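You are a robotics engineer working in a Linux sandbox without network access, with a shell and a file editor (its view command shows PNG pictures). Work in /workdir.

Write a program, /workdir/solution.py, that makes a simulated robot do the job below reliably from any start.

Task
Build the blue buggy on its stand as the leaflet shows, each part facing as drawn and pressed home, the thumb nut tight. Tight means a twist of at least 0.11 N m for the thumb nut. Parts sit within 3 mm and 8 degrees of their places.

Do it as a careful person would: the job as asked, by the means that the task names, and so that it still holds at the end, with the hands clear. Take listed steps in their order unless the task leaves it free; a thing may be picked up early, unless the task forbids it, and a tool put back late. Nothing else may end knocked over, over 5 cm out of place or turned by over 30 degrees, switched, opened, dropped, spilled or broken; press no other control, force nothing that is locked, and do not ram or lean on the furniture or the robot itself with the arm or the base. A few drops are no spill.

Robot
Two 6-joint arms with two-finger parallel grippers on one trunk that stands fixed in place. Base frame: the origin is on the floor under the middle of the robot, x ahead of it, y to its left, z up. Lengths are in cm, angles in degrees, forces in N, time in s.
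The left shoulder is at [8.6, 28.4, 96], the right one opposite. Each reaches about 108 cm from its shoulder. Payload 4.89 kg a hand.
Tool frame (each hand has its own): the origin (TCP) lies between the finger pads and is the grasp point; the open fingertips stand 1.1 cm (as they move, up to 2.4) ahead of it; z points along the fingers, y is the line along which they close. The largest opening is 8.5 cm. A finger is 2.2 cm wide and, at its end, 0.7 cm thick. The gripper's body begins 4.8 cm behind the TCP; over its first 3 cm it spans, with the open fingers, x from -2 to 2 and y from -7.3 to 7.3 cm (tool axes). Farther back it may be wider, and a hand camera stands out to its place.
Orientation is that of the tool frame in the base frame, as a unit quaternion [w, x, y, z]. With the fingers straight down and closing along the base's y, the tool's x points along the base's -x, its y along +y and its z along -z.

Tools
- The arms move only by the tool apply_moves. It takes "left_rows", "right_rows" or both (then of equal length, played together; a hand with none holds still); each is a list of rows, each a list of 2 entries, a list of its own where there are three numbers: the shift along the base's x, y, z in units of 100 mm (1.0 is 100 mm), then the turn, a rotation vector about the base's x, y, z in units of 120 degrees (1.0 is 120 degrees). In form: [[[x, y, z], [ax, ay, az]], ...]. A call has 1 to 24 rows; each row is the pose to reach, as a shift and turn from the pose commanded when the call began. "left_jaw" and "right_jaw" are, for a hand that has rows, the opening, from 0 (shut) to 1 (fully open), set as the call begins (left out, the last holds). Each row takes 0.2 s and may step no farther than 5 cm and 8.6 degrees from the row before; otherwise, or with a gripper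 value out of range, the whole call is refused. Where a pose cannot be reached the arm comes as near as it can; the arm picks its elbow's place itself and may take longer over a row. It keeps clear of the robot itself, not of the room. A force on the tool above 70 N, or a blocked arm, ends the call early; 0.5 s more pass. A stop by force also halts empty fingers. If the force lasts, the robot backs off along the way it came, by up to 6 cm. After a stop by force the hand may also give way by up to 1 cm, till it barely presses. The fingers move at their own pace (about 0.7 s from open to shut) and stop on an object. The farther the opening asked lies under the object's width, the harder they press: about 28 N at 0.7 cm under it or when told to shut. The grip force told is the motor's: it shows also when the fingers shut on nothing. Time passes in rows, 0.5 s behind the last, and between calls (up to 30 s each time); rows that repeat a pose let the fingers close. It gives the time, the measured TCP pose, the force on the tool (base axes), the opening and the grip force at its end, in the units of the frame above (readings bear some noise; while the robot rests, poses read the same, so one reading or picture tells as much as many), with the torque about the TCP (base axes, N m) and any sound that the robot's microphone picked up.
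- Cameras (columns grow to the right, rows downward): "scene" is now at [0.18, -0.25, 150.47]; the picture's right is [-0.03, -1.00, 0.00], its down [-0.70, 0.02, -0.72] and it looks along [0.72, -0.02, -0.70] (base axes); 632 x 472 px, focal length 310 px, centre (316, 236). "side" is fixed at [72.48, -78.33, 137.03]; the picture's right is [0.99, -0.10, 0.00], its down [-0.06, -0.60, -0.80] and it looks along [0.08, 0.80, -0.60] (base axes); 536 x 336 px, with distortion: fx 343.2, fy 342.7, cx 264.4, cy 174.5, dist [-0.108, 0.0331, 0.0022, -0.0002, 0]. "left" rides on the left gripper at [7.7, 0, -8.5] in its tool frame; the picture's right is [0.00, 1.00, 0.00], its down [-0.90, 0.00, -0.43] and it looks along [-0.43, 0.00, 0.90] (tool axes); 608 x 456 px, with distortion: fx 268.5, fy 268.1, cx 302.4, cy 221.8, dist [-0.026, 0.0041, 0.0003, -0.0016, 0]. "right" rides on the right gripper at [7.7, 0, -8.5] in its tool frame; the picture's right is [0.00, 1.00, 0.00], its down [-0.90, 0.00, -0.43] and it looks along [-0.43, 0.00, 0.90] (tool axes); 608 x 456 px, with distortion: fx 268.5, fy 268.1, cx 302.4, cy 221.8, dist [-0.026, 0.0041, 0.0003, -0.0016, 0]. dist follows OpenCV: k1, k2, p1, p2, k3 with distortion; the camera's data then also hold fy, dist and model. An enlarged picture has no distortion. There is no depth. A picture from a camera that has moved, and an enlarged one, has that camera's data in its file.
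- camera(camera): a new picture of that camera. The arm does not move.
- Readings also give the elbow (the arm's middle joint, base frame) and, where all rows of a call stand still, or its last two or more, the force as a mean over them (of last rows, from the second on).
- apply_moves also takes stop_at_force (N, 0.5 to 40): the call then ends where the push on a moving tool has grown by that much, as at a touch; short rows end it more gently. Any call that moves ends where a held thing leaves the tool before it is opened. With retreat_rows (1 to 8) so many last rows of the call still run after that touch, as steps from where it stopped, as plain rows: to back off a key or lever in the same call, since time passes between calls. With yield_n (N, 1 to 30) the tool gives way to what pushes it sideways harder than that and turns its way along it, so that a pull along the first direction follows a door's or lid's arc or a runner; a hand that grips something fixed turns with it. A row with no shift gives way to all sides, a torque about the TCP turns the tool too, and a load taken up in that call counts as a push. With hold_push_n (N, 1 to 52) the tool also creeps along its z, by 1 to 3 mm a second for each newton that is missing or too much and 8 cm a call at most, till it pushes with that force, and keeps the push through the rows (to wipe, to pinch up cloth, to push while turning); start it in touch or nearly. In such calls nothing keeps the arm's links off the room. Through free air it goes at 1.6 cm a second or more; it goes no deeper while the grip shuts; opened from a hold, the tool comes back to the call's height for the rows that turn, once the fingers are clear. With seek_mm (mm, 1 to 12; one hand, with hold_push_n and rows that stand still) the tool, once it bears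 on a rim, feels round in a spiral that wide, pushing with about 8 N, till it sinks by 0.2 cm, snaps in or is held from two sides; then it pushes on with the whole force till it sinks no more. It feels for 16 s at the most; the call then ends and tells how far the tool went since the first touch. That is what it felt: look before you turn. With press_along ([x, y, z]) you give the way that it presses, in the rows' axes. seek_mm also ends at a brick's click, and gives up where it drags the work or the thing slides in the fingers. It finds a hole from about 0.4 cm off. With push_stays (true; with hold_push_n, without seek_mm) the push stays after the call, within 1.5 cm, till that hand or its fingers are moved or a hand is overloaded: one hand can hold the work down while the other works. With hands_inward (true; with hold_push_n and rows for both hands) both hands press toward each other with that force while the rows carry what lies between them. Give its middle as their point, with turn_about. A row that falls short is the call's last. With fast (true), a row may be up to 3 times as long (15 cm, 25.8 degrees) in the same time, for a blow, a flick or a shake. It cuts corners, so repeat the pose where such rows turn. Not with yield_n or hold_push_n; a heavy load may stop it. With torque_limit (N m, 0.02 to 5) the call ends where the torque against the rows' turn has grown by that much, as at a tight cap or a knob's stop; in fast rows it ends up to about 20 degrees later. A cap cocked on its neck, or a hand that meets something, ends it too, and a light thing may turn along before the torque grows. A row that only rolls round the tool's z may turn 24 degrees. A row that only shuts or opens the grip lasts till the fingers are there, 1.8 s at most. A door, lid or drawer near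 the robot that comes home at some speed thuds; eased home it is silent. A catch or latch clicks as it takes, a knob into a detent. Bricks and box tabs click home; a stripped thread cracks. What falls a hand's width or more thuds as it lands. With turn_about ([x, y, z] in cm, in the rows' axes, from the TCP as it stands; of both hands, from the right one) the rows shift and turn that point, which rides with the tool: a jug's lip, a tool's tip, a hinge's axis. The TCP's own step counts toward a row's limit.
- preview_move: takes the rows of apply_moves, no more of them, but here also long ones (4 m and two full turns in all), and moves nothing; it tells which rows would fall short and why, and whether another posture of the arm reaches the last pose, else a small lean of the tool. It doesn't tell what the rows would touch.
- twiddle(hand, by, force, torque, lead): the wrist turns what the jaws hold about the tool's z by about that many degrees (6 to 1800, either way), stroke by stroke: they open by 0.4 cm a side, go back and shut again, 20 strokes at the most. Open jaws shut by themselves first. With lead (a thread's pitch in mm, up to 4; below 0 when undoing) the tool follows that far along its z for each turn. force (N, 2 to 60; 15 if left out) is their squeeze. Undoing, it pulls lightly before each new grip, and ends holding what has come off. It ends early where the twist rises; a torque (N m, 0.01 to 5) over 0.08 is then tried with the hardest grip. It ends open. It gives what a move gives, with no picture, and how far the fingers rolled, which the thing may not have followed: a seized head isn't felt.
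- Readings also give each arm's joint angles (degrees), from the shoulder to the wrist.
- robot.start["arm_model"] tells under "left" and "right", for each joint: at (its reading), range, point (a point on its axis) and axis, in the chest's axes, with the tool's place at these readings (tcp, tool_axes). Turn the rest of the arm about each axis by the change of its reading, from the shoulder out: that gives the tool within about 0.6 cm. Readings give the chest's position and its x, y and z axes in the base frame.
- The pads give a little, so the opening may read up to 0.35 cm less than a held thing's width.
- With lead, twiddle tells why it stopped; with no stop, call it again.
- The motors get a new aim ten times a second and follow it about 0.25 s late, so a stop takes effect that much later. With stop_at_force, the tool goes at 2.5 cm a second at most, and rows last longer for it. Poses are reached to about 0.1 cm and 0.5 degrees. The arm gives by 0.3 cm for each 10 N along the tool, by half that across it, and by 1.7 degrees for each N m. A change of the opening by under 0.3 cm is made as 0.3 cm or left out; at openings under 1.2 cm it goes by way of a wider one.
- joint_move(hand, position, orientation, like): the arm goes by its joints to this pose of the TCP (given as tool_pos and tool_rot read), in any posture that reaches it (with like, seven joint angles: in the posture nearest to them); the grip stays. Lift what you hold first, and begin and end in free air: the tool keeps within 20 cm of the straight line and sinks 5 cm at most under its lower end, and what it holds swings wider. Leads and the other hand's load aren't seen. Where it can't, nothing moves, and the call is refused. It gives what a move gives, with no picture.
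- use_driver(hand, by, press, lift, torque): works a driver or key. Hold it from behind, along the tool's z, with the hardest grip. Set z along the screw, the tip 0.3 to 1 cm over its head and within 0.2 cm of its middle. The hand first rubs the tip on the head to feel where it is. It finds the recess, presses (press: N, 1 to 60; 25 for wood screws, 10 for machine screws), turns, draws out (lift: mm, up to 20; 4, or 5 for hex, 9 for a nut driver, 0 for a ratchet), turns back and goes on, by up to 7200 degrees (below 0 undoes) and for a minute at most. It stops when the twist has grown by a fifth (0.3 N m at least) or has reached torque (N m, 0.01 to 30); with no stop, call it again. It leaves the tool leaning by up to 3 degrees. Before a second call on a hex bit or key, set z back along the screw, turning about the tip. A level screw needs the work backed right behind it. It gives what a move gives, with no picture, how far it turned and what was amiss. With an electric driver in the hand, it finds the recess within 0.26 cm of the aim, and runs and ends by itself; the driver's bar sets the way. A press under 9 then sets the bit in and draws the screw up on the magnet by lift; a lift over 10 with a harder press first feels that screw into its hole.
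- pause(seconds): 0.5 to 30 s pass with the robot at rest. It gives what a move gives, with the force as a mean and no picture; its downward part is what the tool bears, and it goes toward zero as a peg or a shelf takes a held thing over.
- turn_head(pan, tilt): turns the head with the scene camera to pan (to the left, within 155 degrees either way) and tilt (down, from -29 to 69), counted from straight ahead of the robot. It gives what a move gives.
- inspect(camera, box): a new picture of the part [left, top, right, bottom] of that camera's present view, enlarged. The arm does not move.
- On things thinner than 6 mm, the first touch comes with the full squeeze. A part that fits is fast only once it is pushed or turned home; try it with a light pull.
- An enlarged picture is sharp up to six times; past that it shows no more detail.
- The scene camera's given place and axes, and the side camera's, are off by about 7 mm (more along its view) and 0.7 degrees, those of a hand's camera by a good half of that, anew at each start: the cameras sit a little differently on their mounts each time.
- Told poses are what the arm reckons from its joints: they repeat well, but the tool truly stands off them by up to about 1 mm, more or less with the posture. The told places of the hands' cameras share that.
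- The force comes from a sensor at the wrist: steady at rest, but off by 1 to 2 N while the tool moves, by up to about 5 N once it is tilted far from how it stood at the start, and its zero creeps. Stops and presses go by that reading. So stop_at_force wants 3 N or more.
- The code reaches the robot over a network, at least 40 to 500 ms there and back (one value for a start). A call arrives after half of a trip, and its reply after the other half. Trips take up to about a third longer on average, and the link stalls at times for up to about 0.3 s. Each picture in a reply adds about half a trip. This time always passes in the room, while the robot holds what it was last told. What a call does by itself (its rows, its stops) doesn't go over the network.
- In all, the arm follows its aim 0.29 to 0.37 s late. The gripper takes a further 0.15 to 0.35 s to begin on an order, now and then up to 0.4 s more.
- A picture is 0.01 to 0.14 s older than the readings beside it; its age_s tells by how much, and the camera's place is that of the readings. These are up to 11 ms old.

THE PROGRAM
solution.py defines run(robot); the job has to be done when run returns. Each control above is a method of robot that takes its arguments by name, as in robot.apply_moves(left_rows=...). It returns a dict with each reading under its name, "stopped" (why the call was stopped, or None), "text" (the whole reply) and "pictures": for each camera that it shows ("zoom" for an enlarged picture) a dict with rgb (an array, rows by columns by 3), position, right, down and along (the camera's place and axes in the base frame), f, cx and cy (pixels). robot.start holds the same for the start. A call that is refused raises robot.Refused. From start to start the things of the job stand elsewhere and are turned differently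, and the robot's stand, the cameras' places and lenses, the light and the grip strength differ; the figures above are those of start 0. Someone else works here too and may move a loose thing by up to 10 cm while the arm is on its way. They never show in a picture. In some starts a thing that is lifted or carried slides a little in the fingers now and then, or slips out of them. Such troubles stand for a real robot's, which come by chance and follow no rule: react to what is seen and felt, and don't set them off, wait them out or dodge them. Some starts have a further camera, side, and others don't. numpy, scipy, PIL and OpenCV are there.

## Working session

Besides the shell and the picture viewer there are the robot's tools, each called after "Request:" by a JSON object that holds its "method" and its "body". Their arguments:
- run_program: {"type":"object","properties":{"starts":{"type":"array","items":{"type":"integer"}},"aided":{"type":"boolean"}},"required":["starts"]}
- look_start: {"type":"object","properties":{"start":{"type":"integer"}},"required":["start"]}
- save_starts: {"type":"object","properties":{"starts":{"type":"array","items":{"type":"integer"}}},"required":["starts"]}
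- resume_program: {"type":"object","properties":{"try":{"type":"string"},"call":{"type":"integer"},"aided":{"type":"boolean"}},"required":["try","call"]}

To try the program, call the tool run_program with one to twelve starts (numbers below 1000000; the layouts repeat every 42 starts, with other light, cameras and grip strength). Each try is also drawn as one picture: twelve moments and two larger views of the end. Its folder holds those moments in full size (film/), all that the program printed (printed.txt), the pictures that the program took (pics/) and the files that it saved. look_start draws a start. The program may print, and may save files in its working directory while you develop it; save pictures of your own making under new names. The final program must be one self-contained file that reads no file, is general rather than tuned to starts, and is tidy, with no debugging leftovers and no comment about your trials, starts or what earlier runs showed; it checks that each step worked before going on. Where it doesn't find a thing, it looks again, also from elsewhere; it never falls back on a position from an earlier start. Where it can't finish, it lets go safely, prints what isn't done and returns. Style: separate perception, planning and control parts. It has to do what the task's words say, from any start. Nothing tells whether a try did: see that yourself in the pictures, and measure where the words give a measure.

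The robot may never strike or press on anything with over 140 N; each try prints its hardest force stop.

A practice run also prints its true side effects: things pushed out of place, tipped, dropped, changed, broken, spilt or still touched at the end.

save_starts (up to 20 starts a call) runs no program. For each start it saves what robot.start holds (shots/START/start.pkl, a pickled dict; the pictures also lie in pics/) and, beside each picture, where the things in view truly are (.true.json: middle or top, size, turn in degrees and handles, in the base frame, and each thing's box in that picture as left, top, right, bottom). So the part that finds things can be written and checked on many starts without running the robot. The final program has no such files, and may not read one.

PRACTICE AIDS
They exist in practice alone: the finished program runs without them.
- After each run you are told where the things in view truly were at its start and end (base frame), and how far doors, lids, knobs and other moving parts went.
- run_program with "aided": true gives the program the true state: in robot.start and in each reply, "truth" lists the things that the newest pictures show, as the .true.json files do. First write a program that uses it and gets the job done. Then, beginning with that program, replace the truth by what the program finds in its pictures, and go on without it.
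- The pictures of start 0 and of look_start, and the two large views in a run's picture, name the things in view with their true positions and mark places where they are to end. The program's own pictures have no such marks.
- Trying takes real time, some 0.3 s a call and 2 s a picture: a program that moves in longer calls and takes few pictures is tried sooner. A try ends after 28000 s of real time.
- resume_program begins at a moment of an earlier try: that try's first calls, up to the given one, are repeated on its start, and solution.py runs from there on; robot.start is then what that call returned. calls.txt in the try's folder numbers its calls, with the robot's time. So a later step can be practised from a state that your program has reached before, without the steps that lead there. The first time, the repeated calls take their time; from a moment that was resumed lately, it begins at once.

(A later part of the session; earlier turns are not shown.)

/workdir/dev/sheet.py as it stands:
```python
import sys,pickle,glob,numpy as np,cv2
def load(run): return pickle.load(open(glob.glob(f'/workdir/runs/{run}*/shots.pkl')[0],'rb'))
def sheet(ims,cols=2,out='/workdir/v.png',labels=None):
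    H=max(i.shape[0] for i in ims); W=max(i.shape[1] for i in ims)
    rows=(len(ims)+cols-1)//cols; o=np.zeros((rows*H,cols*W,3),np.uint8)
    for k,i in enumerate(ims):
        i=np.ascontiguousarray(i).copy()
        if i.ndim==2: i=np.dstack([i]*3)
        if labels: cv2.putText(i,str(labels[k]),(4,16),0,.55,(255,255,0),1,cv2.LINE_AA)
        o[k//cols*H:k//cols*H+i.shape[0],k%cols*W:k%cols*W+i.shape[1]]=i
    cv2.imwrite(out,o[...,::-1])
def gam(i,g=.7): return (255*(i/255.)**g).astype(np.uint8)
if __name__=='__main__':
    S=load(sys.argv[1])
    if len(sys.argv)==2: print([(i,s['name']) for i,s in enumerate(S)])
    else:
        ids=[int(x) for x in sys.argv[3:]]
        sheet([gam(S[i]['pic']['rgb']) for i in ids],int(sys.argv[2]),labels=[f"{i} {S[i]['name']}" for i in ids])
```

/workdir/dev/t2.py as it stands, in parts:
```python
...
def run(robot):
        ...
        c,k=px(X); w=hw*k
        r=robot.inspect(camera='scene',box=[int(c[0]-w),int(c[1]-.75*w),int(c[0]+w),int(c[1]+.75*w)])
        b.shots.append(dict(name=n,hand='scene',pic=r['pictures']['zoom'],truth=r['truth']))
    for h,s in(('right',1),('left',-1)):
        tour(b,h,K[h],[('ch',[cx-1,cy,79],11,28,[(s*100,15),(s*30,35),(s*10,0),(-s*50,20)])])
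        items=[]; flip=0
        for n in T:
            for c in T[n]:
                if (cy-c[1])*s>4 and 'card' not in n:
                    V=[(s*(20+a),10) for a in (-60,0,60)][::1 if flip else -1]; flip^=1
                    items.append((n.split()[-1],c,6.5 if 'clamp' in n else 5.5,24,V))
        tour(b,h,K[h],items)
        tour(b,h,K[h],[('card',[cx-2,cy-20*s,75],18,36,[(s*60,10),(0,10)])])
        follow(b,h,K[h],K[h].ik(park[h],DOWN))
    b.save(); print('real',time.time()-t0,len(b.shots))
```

Request:
{"method": "run_program", "body": {"starts": [0,6,9,15,22,24], "aided": true}}

```text
start 0: the program crashed; ended at 7 s after 4 calls; force stops 0; side effects: none; picture: runs/008_start0/film.png
truly, at the start (base frame, cm): gear motor middle [85.5, 25.8, 75.7], turned 174.0 degrees; gear motor middle [85.9, -25.9, 75.7], turned 2.0 degrees; motor clamp middle [70.4, 23.7, 75.8], turned -91.0 degrees; buggy wheel middle [85.4, 15.4, 77.4], turned 4.0 degrees; head lamp middle [69.9, 30.9, 74.9], turned -2.0 degrees; buggy wheel middle [86.0, -15.5, 77.4], turned 4.0 degrees; head lamp middle [68.2, -11.3, 75.3], turned -56.0 degrees; thumb nut middle [67.7, -16.4, 75.3], turned 20.0 degrees; orange battery pack middle [74.7, -13.5, 75.5], turned 152.0 degrees; kit controller middle [77.8, 25.2, 76.2], turned -91.0 degrees; driver shield middle [67.4, -35.1, 75.1], turned 78.0 degrees; distance sensor middle [79.5, 10.7, 75.3], turned -103.0 degrees; plug-in receiver middle [80.2, -30.4, 75.2], turned 0.0 degrees; power parts card middle [79.0, -20.0, 74.8], turned -90.0 degrees; buggy chassis middle [78.3, 0.0, 79.8], turned -90.0 degrees; chassis parts card middle [78.5, 20.0, 75.1], turned -91.0 degrees
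truly, at the end (base frame, cm): gear motor middle [85.5, 25.8, 75.7], turned 174.0 degrees; gear motor middle [85.9, -25.9, 75.7], turned 2.0 degrees; motor clamp middle [70.4, 23.7, 75.8], turned -91.0 degrees; buggy wheel middle [85.4, 15.4, 77.4], turned 4.0 degrees; head lamp middle [69.9, 30.9, 74.9], turned -2.0 degrees; buggy wheel middle [86.0, -15.5, 77.4], turned 4.0 degrees; head lamp middle [68.2, -11.3, 75.3], turned -56.0 degrees; thumb nut middle [67.7, -16.4, 75.3], turned 20.0 degrees; orange battery pack middle [74.7, -13.5, 75.5], turned 152.0 degrees; kit controller middle [77.8, 25.2, 76.2], turned -91.0 degrees; driver shield middle [67.4, -35.1, 75.1], turned 78.0 degrees; distance sensor middle [79.5, 10.7, 75.3], turned -103.0 degrees; plug-in receiver middle [80.2, -30.4, 75.2], turned 0.0 degrees
Traceback (most recent call last):
  File "solution.py", line 132, in run
    cx,cy=T['buggy chassis'][0][:2]
          ~^^^^^^^^^^^^^^^^^
KeyError: 'buggy chassis'

start 6: the program crashed; ended at 8 s after 4 calls; force stops 0; side effects: none; picture: runs/008_start6/film.png
truly, at the start (base frame, cm): gear motor middle [85.9, 30.1, 75.7], turned 169.0 degrees; gear motor middle [88.9, -22.2, 75.7], turned -4.0 degrees; motor clamp middle [70.6, 29.2, 75.8], turned -96.0 degrees; buggy wheel middle [85.0, 19.7, 77.4], turned -1.0 degrees; head lamp middle [63.6, 21.6, 74.7], turned 59.0 degrees; buggy wheel middle [90.2, -11.9, 77.4], turned -3.0 degrees; head lamp middle [90.7, -4.9, 74.8], turned 121.0 degrees; thumb nut middle [85.6, -5.1, 75.1], turned 100.0 degrees; orange battery pack middle [78.6, -10.0, 75.5], turned 106.0 degrees; kit controller middle [78.1, 30.1, 76.2], turned -96.0 degrees; driver shield middle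 [87.8, -28.1, 75.3], turned -77.0 degrees; distance sensor middle [76.1, 18.7, 75.8], turned 12.0 degrees; plug-in receiver middle [68.0, -31.0, 74.7], turned 158.0 degrees; chassis parts card middle [78.4, 24.9, 75.1], turned -96.0 degrees; buggy chassis middle [78.3, 5.0, 79.8], turned -90.0 degrees
truly, at the end (base frame, cm): gear motor middle [85.9, 30.1, 75.7], turned 169.0 degrees; gear motor middle [88.9, -22.2, 75.7], turned -4.0 degrees; motor clamp middle [70.6, 29.2, 75.8], turned -96.0 degrees; buggy wheel middle [85.0, 19.7, 77.4], turned -1.0 degrees; head lamp middle [63.6, 21.6, 74.7], turned 59.0 degrees; buggy wheel middle [90.2, -11.9, 77.4], turned -3.0 degrees; head lamp middle [90.7, -4.9, 74.8], turned 121.0 degrees; thumb nut middle [85.6, -5.1, 75.1], turned 100.0 degrees; orange battery pack middle [78.6, -10.0, 75.5], turned 106.0 degrees; kit controller middle [78.1, 30.1, 76.2], turned -96.0 degrees; driver shield middle [87.8, -28.1, 75.3], turned -77.0 degrees; distance sensor middle [76.1, 18.7, 75.8], turned 12.0 degrees; plug-in receiver middle [68.0, -31.0, 74.7], turned 158.0 degrees
Traceback (most recent call last):
  File "solution.py", line 132, in run
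    cx,cy=T['buggy chassis'][0][:2]
          ~^^^^^^^^^^^^^^^^^
KeyError: 'buggy chassis'

start 9: the program crashed; ended at 8 s after 4 calls; force stops 0; side effects: none; picture: runs/008_start9/film.png
truly, at the start (base frame, cm): gear motor middle [88.0, 35.3, 75.7], turned 165.0 degrees; gear motor middle [85.9, -15.9, 75.7], turned 1.0 degrees; motor clamp middle [72.8, 35.5, 75.8], turned -100.0 degrees; buggy wheel middle [86.4, 25.0, 77.4], turned -5.0 degrees; head lamp middle [90.4, 39.9, 75.0], turned -53.0 degrees; buggy wheel middle [86.0, -5.5, 77.4], turned 4.0 degrees; head lamp middle [91.7, -9.8, 74.9], turned 14.0 degrees; thumb nut middle [72.1, -1.2, 75.3], turned 91.0 degrees; orange battery pack middle [80.8, -0.5, 75.5], turned 32.0 degrees; kit controller middle [80.3, 35.8, 76.2], turned -100.0 degrees; driver shield middle [89.4, -22.1, 75.3], turned 172.0 degrees; distance sensor middle [77.9, 28.6, 75.7], turned -176.0 degrees; plug-in receiver middle [69.0, -23.7, 74.7], turned -177.0 degrees; power parts card middle [79.0, -10.0, 74.8], turned -90.0 degrees; chassis parts card middle [80.2, 30.6, 75.1], turned -100.0 degrees; buggy chassis middle [78.3, 10.0, 79.8], turned -90.0 degrees
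truly, at the end (base frame, cm): gear motor middle [88.0, 35.3, 75.7], turned 165.0 degrees; gear motor middle [85.9, -15.9, 75.7], turned 1.0 degrees; motor clamp middle [72.8, 35.5, 75.8], turned -100.0 degrees; buggy wheel middle [86.4, 25.0, 77.4], turned -5.0 degrees; head lamp middle [90.4, 39.9, 75.0], turned -53.0 degrees; buggy wheel middle [86.0, -5.5, 77.4], turned 4.0 degrees; head lamp middle [91.7, -9.8, 74.9], turned 14.0 degrees; thumb nut middle [72.1, -1.2, 75.3], turned 91.0 degrees; orange battery pack middle [80.8, -0.5, 75.5], turned 32.0 degrees; kit controller middle [80.3, 35.8, 76.2], turned -100.0 degrees; driver shield middle [89.4, -22.1, 75.3], turned 172.0 degrees; distance sensor middle [77.9, 28.6, 75.7], turned -176.0 degrees; plug-in receiver middle [69.0, -23.7, 74.7], turned -177.0 degrees; chassis parts card middle [80.2, 30.6, 75.1], turned -100.0 degrees
Traceback (most recent call last):
  File "solution.py", line 132, in run
    cx,cy=T['buggy chassis'][0][:2]
          ~^^^^^^^^^^^^^^^^^
KeyError: 'buggy chassis'

start 15: the program crashed; ended at 7 s after 4 calls; force stops 0; side effects: none; picture: runs/008_start15/film.png
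truly, at the start (base frame, cm): gear motor middle [85.9, 20.3, 75.7], turned 172.0 degrees; gear motor middle [85.9, -30.9, 75.7], turned 1.0 degrees; motor clamp middle [70.7, 18.6, 75.8], turned -93.0 degrees; buggy wheel middle [85.6, 9.9, 77.4], turned 2.0 degrees; head lamp middle [66.4, 22.3, 74.9], turned -151.0 degrees; buggy wheel middle [86.0, -20.5, 77.4], turned 4.0 degrees; head lamp middle [66.3, -23.5, 75.4], turned -106.0 degrees; thumb nut middle [89.9, -15.5, 75.3], turned 39.0 degrees; orange battery pack middle [77.4, -16.7, 75.5], turned -117.0 degrees; kit controller middle [78.2, 19.8, 76.2], turned -93.0 degrees; driver shield middle [77.2, -36.1, 75.3], turned 0.0 degrees; distance sensor middle [77.3, 10.2, 76.6], turned -93.0 degrees; plug-in receiver middle [69.5, -37.7, 74.7], turned -166.0 degrees; chassis parts card middle [78.8, 14.7, 75.1], turned -93.0 degrees; power parts card middle [79.0, -25.0, 74.8], turned -90.0 degrees; buggy chassis middle [78.3, -5.0, 79.8], turned -90.0 degrees
truly, at the end (base frame, cm): gear motor middle [85.9, 20.3, 75.7], turned 172.0 degrees; gear motor middle [85.9, -30.9, 75.7], turned 1.0 degrees; motor clamp middle [70.7, 18.6, 75.8], turned -93.0 degrees; buggy wheel middle [85.6, 9.9, 77.4], turned 2.0 degrees; head lamp middle [66.4, 22.3, 74.9], turned -151.0 degrees; buggy wheel middle [86.0, -20.5, 77.4], turned 4.0 degrees; head lamp middle [66.3, -23.5, 75.4], turned -106.0 degrees; thumb nut middle [89.9, -15.5, 75.3], turned 39.0 degrees; orange battery pack middle [77.4, -16.7, 75.5], turned -117.0 degrees; kit controller middle [78.2, 19.8, 76.2], turned -93.0 degrees; driver shield middle [77.2, -36.1, 75.3], turned 0.0 degrees; distance sensor middle [77.3, 10.2, 76.6], turned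 -93.0 degrees; plug-in receiver middle [69.5, -37.7, 74.7], turned -166.0 degrees
Traceback (most recent call last):
  File "solution.py", line 132, in run
    cx,cy=T['buggy chassis'][0][:2]
          ~^^^^^^^^^^^^^^^^^
KeyError: 'buggy chassis'

start 22: the program crashed; ended at 8 s after 4 calls; force stops 0; side effects: none; picture: runs/008_start22/film.png
truly, at the start (base frame, cm): gear motor middle [90.9, 20.9, 75.7], turned 174.0 degrees; gear motor middle [90.9, -30.9, 75.7], turned 2.0 degrees; motor clamp middle [75.8, 18.5, 75.8], turned -90.0 degrees; buggy wheel middle [91.0, 10.5, 77.4], turned 5.0 degrees; head lamp middle [96.8, 20.1, 74.7], turned 89.0 degrees; buggy wheel middle [91.0, -20.5, 77.4], turned 4.0 degrees; head lamp middle [71.5, -16.7, 74.8], turned 153.0 degrees; thumb nut middle [84.9, -22.9, 75.3], turned -40.0 degrees; orange battery pack middle [90.8, -16.1, 75.5], turned 12.0 degrees; kit controller middle [83.2, 20.1, 76.2], turned -90.0 degrees; driver shield middle [83.2, -30.2, 76.1], turned -90.0 degrees; distance sensor middle [87.9, 4.2, 74.7], turned 11.0 degrees; plug-in receiver middle [97.1, -37.4, 74.7], turned 140.0 degrees; chassis parts card middle [84.0, 15.0, 75.1], turned -90.0 degrees
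truly, at the end (base frame, cm): gear motor middle [90.9, 20.9, 75.7], turned 174.0 degrees; gear motor middle [90.9, -30.9, 75.7], turned 2.0 degrees; motor clamp middle [75.8, 18.5, 75.8], turned -90.0 degrees; buggy wheel middle [91.0, 10.5, 77.4], turned 5.0 degrees; head lamp middle [96.8, 20.1, 74.7], turned 89.0 degrees; buggy wheel middle [91.0, -20.5, 77.4], turned 4.0 degrees; head lamp middle [71.5, -16.7, 74.8], turned 153.0 degrees; thumb nut middle [84.9, -22.9, 75.3], turned -40.0 degrees; orange battery pack middle [90.8, -16.1, 75.5], turned 12.0 degrees; kit controller middle [83.2, 20.1, 76.2], turned -90.0 degrees; driver shield middle [83.2, -30.2, 76.1], turned -90.0 degrees; distance sensor middle [87.9, 4.2, 74.7], turned 11.0 degrees; plug-in receiver middle [97.1, -37.4, 74.7], turned 140.0 degrees
Traceback (most recent call last):
  File "solution.py", line 132, in run
    cx,cy=T['buggy chassis'][0][:2]
          ~^^^^^^^^^^^^^^^^^
KeyError: 'buggy chassis'

start 24: the program crashed; ended at 7 s after 4 calls; force stops 0; side effects: none; picture: runs/008_start24/film.png
truly, at the start (base frame, cm): gear motor middle [87.1, 26.4, 75.7], turned 172.0 degrees; gear motor middle [85.9, -25.9, 75.7], turned 4.0 degrees; motor clamp middle [72.0, 24.7, 75.8], turned -93.0 degrees; buggy wheel middle [86.8, 16.1, 77.4], turned 2.0 degrees; head lamp middle [71.9, 10.2, 74.7], turned 142.0 degrees; buggy wheel middle [86.0, -15.5, 77.4], turned 4.0 degrees; head lamp middle [86.4, -21.1, 75.3], turned 123.0 degrees; thumb nut middle [73.9, -13.0, 75.3], turned -62.0 degrees; orange battery pack middle [66.5, -14.7, 75.4], turned 128.0 degrees; kit controller middle [79.4, 26.0, 76.2], turned -93.0 degrees; driver shield middle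 [77.5, -31.1, 75.3], turned -2.0 degrees; distance sensor middle [76.4, 18.1, 75.4], turned 68.0 degrees; plug-in receiver middle [72.8, -23.5, 75.3], turned 16.0 degrees; power parts card middle [79.0, -20.0, 74.8], turned -90.0 degrees; buggy chassis middle [78.3, 0.0, 79.8], turned -90.0 degrees; build stand middle [79.0, 0.0, 76.5], turned -90.0 degrees
truly, at the end (base frame, cm): gear motor middle [87.1, 26.4, 75.7], turned 172.0 degrees; gear motor middle [85.9, -25.9, 75.7], turned 4.0 degrees; motor clamp middle [72.0, 24.7, 75.8], turned -93.0 degrees; buggy wheel middle [86.8, 16.1, 77.4], turned 2.0 degrees; head lamp middle [71.9, 10.2, 74.7], turned 142.0 degrees; buggy wheel middle [86.0, -15.5, 77.4], turned 4.0 degrees; head lamp middle [86.4, -21.1, 75.3], turned 123.0 degrees; thumb nut middle [73.9, -13.0, 75.3], turned -62.0 degrees; orange battery pack middle [66.5, -14.7, 75.4], turned 128.0 degrees; kit controller middle [79.4, 26.0, 76.2], turned -93.0 degrees; driver shield middle [77.5, -31.1, 75.3], turned -2.0 degrees; distance sensor middle [76.4, 18.1, 75.4], turned 68.0 degrees; plug-in receiver middle [72.8, -23.5, 75.3], turned 16.0 degrees
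Traceback (most recent call last):
  File "solution.py", line 132, in run
    cx,cy=T['buggy chassis'][0][:2]
          ~^^^^^^^^^^^^^^^^^
KeyError: 'buggy chassis'
```

```bash
cd /workdir; python3 - <<'E'
s=open('dev/t2.py').read()
s=s.replace("cx,cy=T['buggy chassis'][0][:2]","w=np.mean(T['buggy wheel'],0); cx=78.3+5*round((w[0]-86)/5); cy=5*round(w[1]/5)")
s=s.replace("and 'card' not in n","and 'card' not in n and 'chassis' not in n and 'stand' not in n")
open('dev/t2.py','w').write(s)
E
cat dev/lib0.py dev/kin0.py dev/t2.py > solution.py
```

```text
(no output)
```

Request:
{"method": "run_program", "body": {"starts": [0], "aided": true}}

```text
start 0: the program ran to its end; ended at 298 s after 171 calls; force stops 0; side effects: none; picture: runs/009_start0/film.png
truly, at the start (base frame, cm): gear motor middle [85.5, 25.8, 75.7], turned 174.0 degrees; gear motor middle [85.9, -25.9, 75.7], turned 2.0 degrees; motor clamp middle [70.4, 23.7, 75.8], turned -91.0 degrees; buggy wheel middle [85.4, 15.4, 77.4], turned 4.0 degrees; head lamp middle [69.9, 30.9, 74.9], turned -2.0 degrees; buggy wheel middle [86.0, -15.5, 77.4], turned 4.0 degrees; head lamp middle [68.2, -11.3, 75.3], turned -56.0 degrees; thumb nut middle [67.7, -16.4, 75.3], turned 20.0 degrees; orange battery pack middle [74.7, -13.5, 75.5], turned 152.0 degrees; kit controller middle [77.8, 25.2, 76.2], turned -91.0 degrees; driver shield middle [67.4, -35.1, 75.1], turned 78.0 degrees; distance sensor middle [79.5, 10.7, 75.3], turned -103.0 degrees; plug-in receiver middle [80.2, -30.4, 75.2], turned 0.0 degrees; power parts card middle [79.0, -20.0, 74.8], turned -90.0 degrees; buggy chassis middle [78.3, 0.0, 79.8], turned -90.0 degrees; chassis parts card middle [78.5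, 20.0, 75.1], turned -91.0 degrees
truly, at the end (base frame, cm): gear motor middle [85.5, 25.8, 75.7], turned 174.0 degrees; gear motor middle [85.9, -25.9, 75.7], turned 2.0 degrees; motor clamp middle [70.4, 23.7, 75.8], turned -91.0 degrees; buggy wheel middle [85.4, 15.4, 77.4], turned 4.0 degrees; head lamp middle [69.9, 30.9, 74.9], turned -2.0 degrees; buggy wheel middle [86.0, -15.5, 77.4], turned 4.0 degrees; head lamp middle [68.2, -11.3, 75.3], turned -56.0 degrees; thumb nut middle [67.7, -16.4, 75.3], turned 20.0 degrees; orange battery pack middle [74.7, -13.5, 75.5], turned 152.0 degrees; kit controller middle [77.8, 25.2, 76.2], turned -91.0 degrees; driver shield middle [67.4, -35.1, 75.1], turned 78.0 degrees; distance sensor middle [79.5, 10.7, 75.3], turned -103.0 degrees; plug-in receiver middle [80.2, -30.4, 75.2], turned 0.0 degrees
real 329.1353871822357 55
```

Request:
{"method": "run_program", "body": {"starts": [6,9,15,22], "aided": true}}

```text
start 6: the program ran to its end; ended at 290 s after 171 calls; force stops 0; side effects: none; picture: runs/010_start6/film.png
truly, at the start (base frame, cm): gear motor middle [85.9, 30.1, 75.7], turned 169.0 degrees; gear motor middle [88.9, -22.2, 75.7], turned -4.0 degrees; motor clamp middle [70.6, 29.2, 75.8], turned -96.0 degrees; buggy wheel middle [85.0, 19.7, 77.4], turned -1.0 degrees; head lamp middle [63.6, 21.6, 74.7], turned 59.0 degrees; buggy wheel middle [90.2, -11.9, 77.4], turned -3.0 degrees; head lamp middle [90.7, -4.9, 74.8], turned 121.0 degrees; thumb nut middle [85.6, -5.1, 75.1], turned 100.0 degrees; orange battery pack middle [78.6, -10.0, 75.5], turned 106.0 degrees; kit controller middle [78.1, 30.1, 76.2], turned -96.0 degrees; driver shield middle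 [87.8, -28.1, 75.3], turned -77.0 degrees; distance sensor middle [76.1, 18.7, 75.8], turned 12.0 degrees; plug-in receiver middle [68.0, -31.0, 74.7], turned 158.0 degrees; chassis parts card middle [78.4, 24.9, 75.1], turned -96.0 degrees; buggy chassis middle [78.3, 5.0, 79.8], turned -90.0 degrees
truly, at the end (base frame, cm): gear motor middle [85.9, 30.1, 75.7], turned 169.0 degrees; gear motor middle [88.9, -22.2, 75.7], turned -4.0 degrees; motor clamp middle [70.6, 29.2, 75.8], turned -96.0 degrees; buggy wheel middle [85.0, 19.7, 77.4], turned -1.0 degrees; head lamp middle [63.6, 21.6, 74.7], turned 59.0 degrees; buggy wheel middle [90.2, -11.9, 77.4], turned -3.0 degrees; head lamp middle [90.7, -4.9, 74.8], turned 121.0 degrees; thumb nut middle [85.6, -5.1, 75.1], turned 100.0 degrees; orange battery pack middle [78.6, -10.0, 75.5], turned 106.0 degrees; kit controller middle [78.1, 30.1, 76.2], turned -96.0 degrees; driver shield middle [87.8, -28.1, 75.3], turned -77.0 degrees; distance sensor middle [76.1, 18.7, 75.8], turned 12.0 degrees; plug-in receiver middle [68.0, -31.0, 74.7], turned 158.0 degrees
real 351.5984034538269 55

start 9: the program ran to its end; ended at 318 s after 172 calls; force stops 0; side effects: none; picture: runs/010_start9/film.png
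truly, at the start (base frame, cm): gear motor middle [88.0, 35.3, 75.7], turned 165.0 degrees; gear motor middle [85.9, -15.9, 75.7], turned 1.0 degrees; motor clamp middle [72.8, 35.5, 75.8], turned -100.0 degrees; buggy wheel middle [86.4, 25.0, 77.4], turned -5.0 degrees; head lamp middle [90.4, 39.9, 75.0], turned -53.0 degrees; buggy wheel middle [86.0, -5.5, 77.4], turned 4.0 degrees; head lamp middle [91.7, -9.8, 74.9], turned 14.0 degrees; thumb nut middle [72.1, -1.2, 75.3], turned 91.0 degrees; orange battery pack middle [80.8, -0.5, 75.5], turned 32.0 degrees; kit controller middle [80.3, 35.8, 76.2], turned -100.0 degrees; driver shield middle [89.4, -22.1, 75.3], turned 172.0 degrees; distance sensor middle [77.9, 28.6, 75.7], turned -176.0 degrees; plug-in receiver middle [69.0, -23.7, 74.7], turned -177.0 degrees; power parts card middle [79.0, -10.0, 74.8], turned -90.0 degrees; chassis parts card middle [80.2, 30.6, 75.1], turned -100.0 degrees; buggy chassis middle [78.3, 10.0, 79.8], turned -90.0 degrees
truly, at the end (base frame, cm): gear motor middle [88.0, 35.3, 75.7], turned 165.0 degrees; gear motor middle [85.9, -15.9, 75.7], turned 1.0 degrees; motor clamp middle [72.8, 35.5, 75.8], turned -100.0 degrees; buggy wheel middle [86.4, 25.0, 77.4], turned -5.0 degrees; head lamp middle [90.4, 39.9, 75.0], turned -53.0 degrees; buggy wheel middle [86.0, -5.5, 77.4], turned 4.0 degrees; head lamp middle [91.7, -9.8, 74.9], turned 14.0 degrees; thumb nut middle [72.1, -1.2, 75.3], turned 91.0 degrees; orange battery pack middle [80.8, -0.5, 75.5], turned 32.0 degrees; kit controller middle [80.3, 35.8, 76.2], turned -100.0 degrees; driver shield middle [89.4, -22.1, 75.3], turned 172.0 degrees; distance sensor middle [77.9, 28.6, 75.7], turned -176.0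 degrees; plug-in receiver middle [69.0, -23.7, 74.7], turned -177.0 degrees; chassis parts card middle [80.2, 30.6, 75.1], turned -100.0 degrees
real 375.26370573043823 55

start 15: the program ran to its end; ended at 292 s after 171 calls; force stops 0; side effects: none; picture: runs/010_start15/film.png
truly, at the start (base frame, cm): gear motor middle [85.9, 20.3, 75.7], turned 172.0 degrees; gear motor middle [85.9, -30.9, 75.7], turned 1.0 degrees; motor clamp middle [70.7, 18.6, 75.8], turned -93.0 degrees; buggy wheel middle [85.6, 9.9, 77.4], turned 2.0 degrees; head lamp middle [66.4, 22.3, 74.9], turned -151.0 degrees; buggy wheel middle [86.0, -20.5, 77.4], turned 4.0 degrees; head lamp middle [66.3, -23.5, 75.4], turned -106.0 degrees; thumb nut middle [89.9, -15.5, 75.3], turned 39.0 degrees; orange battery pack middle [77.4, -16.7, 75.5], turned -117.0 degrees; kit controller middle [78.2, 19.8, 76.2], turned -93.0 degrees; driver shield middle [77.2, -36.1, 75.3], turned 0.0 degrees; distance sensor middle [77.3, 10.2, 76.6], turned -93.0 degrees; plug-in receiver middle [69.5, -37.7, 74.7], turned -166.0 degrees; chassis parts card middle [78.8, 14.7, 75.1], turned -93.0 degrees; power parts card middle [79.0, -25.0, 74.8], turned -90.0 degrees; buggy chassis middle [78.3, -5.0, 79.8], turned -90.0 degrees
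truly, at the end (base frame, cm): gear motor middle [85.9, 20.3, 75.7], turned 172.0 degrees; gear motor middle [85.9, -30.9, 75.7], turned 1.0 degrees; motor clamp middle [70.7, 18.6, 75.8], turned -93.0 degrees; buggy wheel middle [85.6, 9.9, 77.4], turned 2.0 degrees; head lamp middle [66.4, 22.3, 74.9], turned -151.0 degrees; buggy wheel middle [86.0, -20.5, 77.4], turned 4.0 degrees; head lamp middle [66.3, -23.5, 75.4], turned -106.0 degrees; thumb nut middle [89.9, -15.5, 75.3], turned 39.0 degrees; orange battery pack middle [77.4, -16.7, 75.5], turned -117.0 degrees; kit controller middle [78.2, 19.8, 76.2], turned -93.0 degrees; driver shield middle [77.2, -36.1, 75.3], turned 0.0 degrees; distance sensor middle [77.3, 10.2, 76.6], turned -93.0 degrees; plug-in receiver middle [69.5, -37.7, 74.7], turned -166.0 degrees
real 352.87269926071167 55

start 22: the program ran to its end; ended at 338 s after 171 calls; force stops 0; side effects: none; picture: runs/010_start22/film.png
truly, at the start (base frame, cm): gear motor middle [90.9, 20.9, 75.7], turned 174.0 degrees; gear motor middle [90.9, -30.9, 75.7], turned 2.0 degrees; motor clamp middle [75.8, 18.5, 75.8], turned -90.0 degrees; buggy wheel middle [91.0, 10.5, 77.4], turned 5.0 degrees; head lamp middle [96.8, 20.1, 74.7], turned 89.0 degrees; buggy wheel middle [91.0, -20.5, 77.4], turned 4.0 degrees; head lamp middle [71.5, -16.7, 74.8], turned 153.0 degrees; thumb nut middle [84.9, -22.9, 75.3], turned -40.0 degrees; orange battery pack middle [90.8, -16.1, 75.5], turned 12.0 degrees; kit controller middle [83.2, 20.1, 76.2], turned -90.0 degrees; driver shield middle [83.2, -30.2, 76.1], turned -90.0 degrees; distance sensor middle [87.9, 4.2, 74.7], turned 11.0 degrees; plug-in receiver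 middle [97.1, -37.4, 74.7], turned 140.0 degrees; chassis parts card middle [84.0, 15.0, 75.1], turned -90.0 degrees
truly, at the end (base frame, cm): gear motor middle [90.9, 20.9, 75.7], turned 174.0 degrees; gear motor middle [90.9, -30.9, 75.7], turned 2.0 degrees; motor clamp middle [75.8, 18.5, 75.8], turned -90.0 degrees; buggy wheel middle [91.0, 10.5, 77.4], turned 5.0 degrees; head lamp middle [96.8, 20.1, 74.7], turned 89.0 degrees; buggy wheel middle [91.0, -20.5, 77.4], turned 4.0 degrees; head lamp middle [71.5, -16.7, 74.8], turned 153.0 degrees; thumb nut middle [84.9, -22.9, 75.3], turned -40.0 degrees; orange battery pack middle [90.8, -16.1, 75.5], turned 12.0 degrees; kit controller middle [83.2, 20.1, 76.2], turned -90.0 degrees; driver shield middle [83.2, -30.2, 76.1], turned -90.0 degrees; distance sensor middle [87.9, 4.2, 74.7], turned 11.0 degrees; plug-in receiver middle [97.1, -37.4, 74.7], turned 140.0 degrees
real 389.13504672050476 55
```

```bash
cd /workdir; python3 - <<'E'
import sys
sys.path.insert(0,'dev')
from sheet import *
for run in ('009_start0','010_start6','010_start9'):
    S=load(run); out=[]
    for s in S:
        a=s['pic']['rgb'][::4,::4].reshape(-1,3).astype(float)
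        g=a[(np.ptp(a,axis=1)<.22*a.max(1))&(a.mean(1)>70)]
        if len(g)>.3*len(a): out.append(s['hand'][0]+':'+','.join(map(str,np.median(g,0).astype(int))))
    print(run,' '.join(out))
S=load('010_start6'); print([(i,s['name'][:6]) for i,s in enumerate(S)][::3])
ims=[]
for run in ('009_start0','010_start6','010_start9','010_start15','010_start22'):
    S=load(run)
    for n in('lamp','sensor','receiver','nut'):
        L=[s for s in S if s['name'].startswith(n)]
        for s in L[1::3]: ims.append(gam(s['pic']['rgb'][87:367,154:454]))
sheet(ims,5)
E
```

```text
009_start0 s:130,133,125 s:127,139,135 s:120,131,127 s:127,139,134 r:119,130,130 r:97,105,106 r:124,136,137 r:104,113,114 r:100,109,110 r:96,106,107 r:96,105,105 r:118,129,130 r:124,136,137 r:86,93,94 r:104,113,114 r:106,116,118 r:127,138,140 r:113,123,124 r:125,136,137 r:98,106,106 r:105,114,115 r:132,144,145 r:119,130,131 r:119,130,131 l:107,114,110 l:86,91,87 l:92,97,93 l:115,121,118 l:92,98,95 l:88,93,89 l:111,119,115 l:118,124,121 l:107,114,110 l:103,110,106
010_start6 s:136,134,133 s:135,139,140 s:128,132,133 s:135,139,140 r:126,130,130 r:122,128,127 r:136,142,142 r:114,119,118 r:111,116,115 r:124,129,129 r:114,119,119 r:113,118,118 r:137,143,143 r:113,119,119 r:131,137,137 r:157,163,164 r:140,145,145 r:152,158,159 r:138,144,144 r:134,140,140 l:148,153,152 l:126,131,131 l:117,121,120 l:120,125,124 l:156,161,162 l:140,145,144 l:113,118,118 l:147,152,152 l:161,166,165 l:139,145,144 l:132,137,137
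010_start9 s:142,146,144 s:133,143,147 s:127,136,140 s:133,143,147 r:128,127,125 r:99,97,96 r:110,109,107 r:107,106,104 r:122,121,119 r:115,114,113 r:101,101,100 r:118,117,116 r:109,108,107 r:105,104,104 r:122,122,121 r:119,119,117 r:146,145,144 r:127,127,125 r:129,129,128 l:106,110,111 l:102,105,106 l:112,116,116 l:96,99,98 l:98,102,102 l:125,129,130 l:103,107,108 l:113,118,119 l:94,98,98 l:104,107,108 l:121,125,127 l:121,126,127 l:109,113,114
[(0, 'scene'), (3, 'R'), (6, 'ch_10_'), (9, 'motor_'), (12, 'wheel_'), (15, 'lamp_2'), (18, 'nut_20'), (21, 'pack_2'), (24, 'shield'), (27, 'receiv'), (30, 'card_0'), (33, 'ch_-10'), (36, 'motor_'), (39, 'clamp_'), (42, 'wheel_'), (45, 'lamp_-'), (48, 'contro'), (51, 'sensor'), (54, 'card_0')]
```

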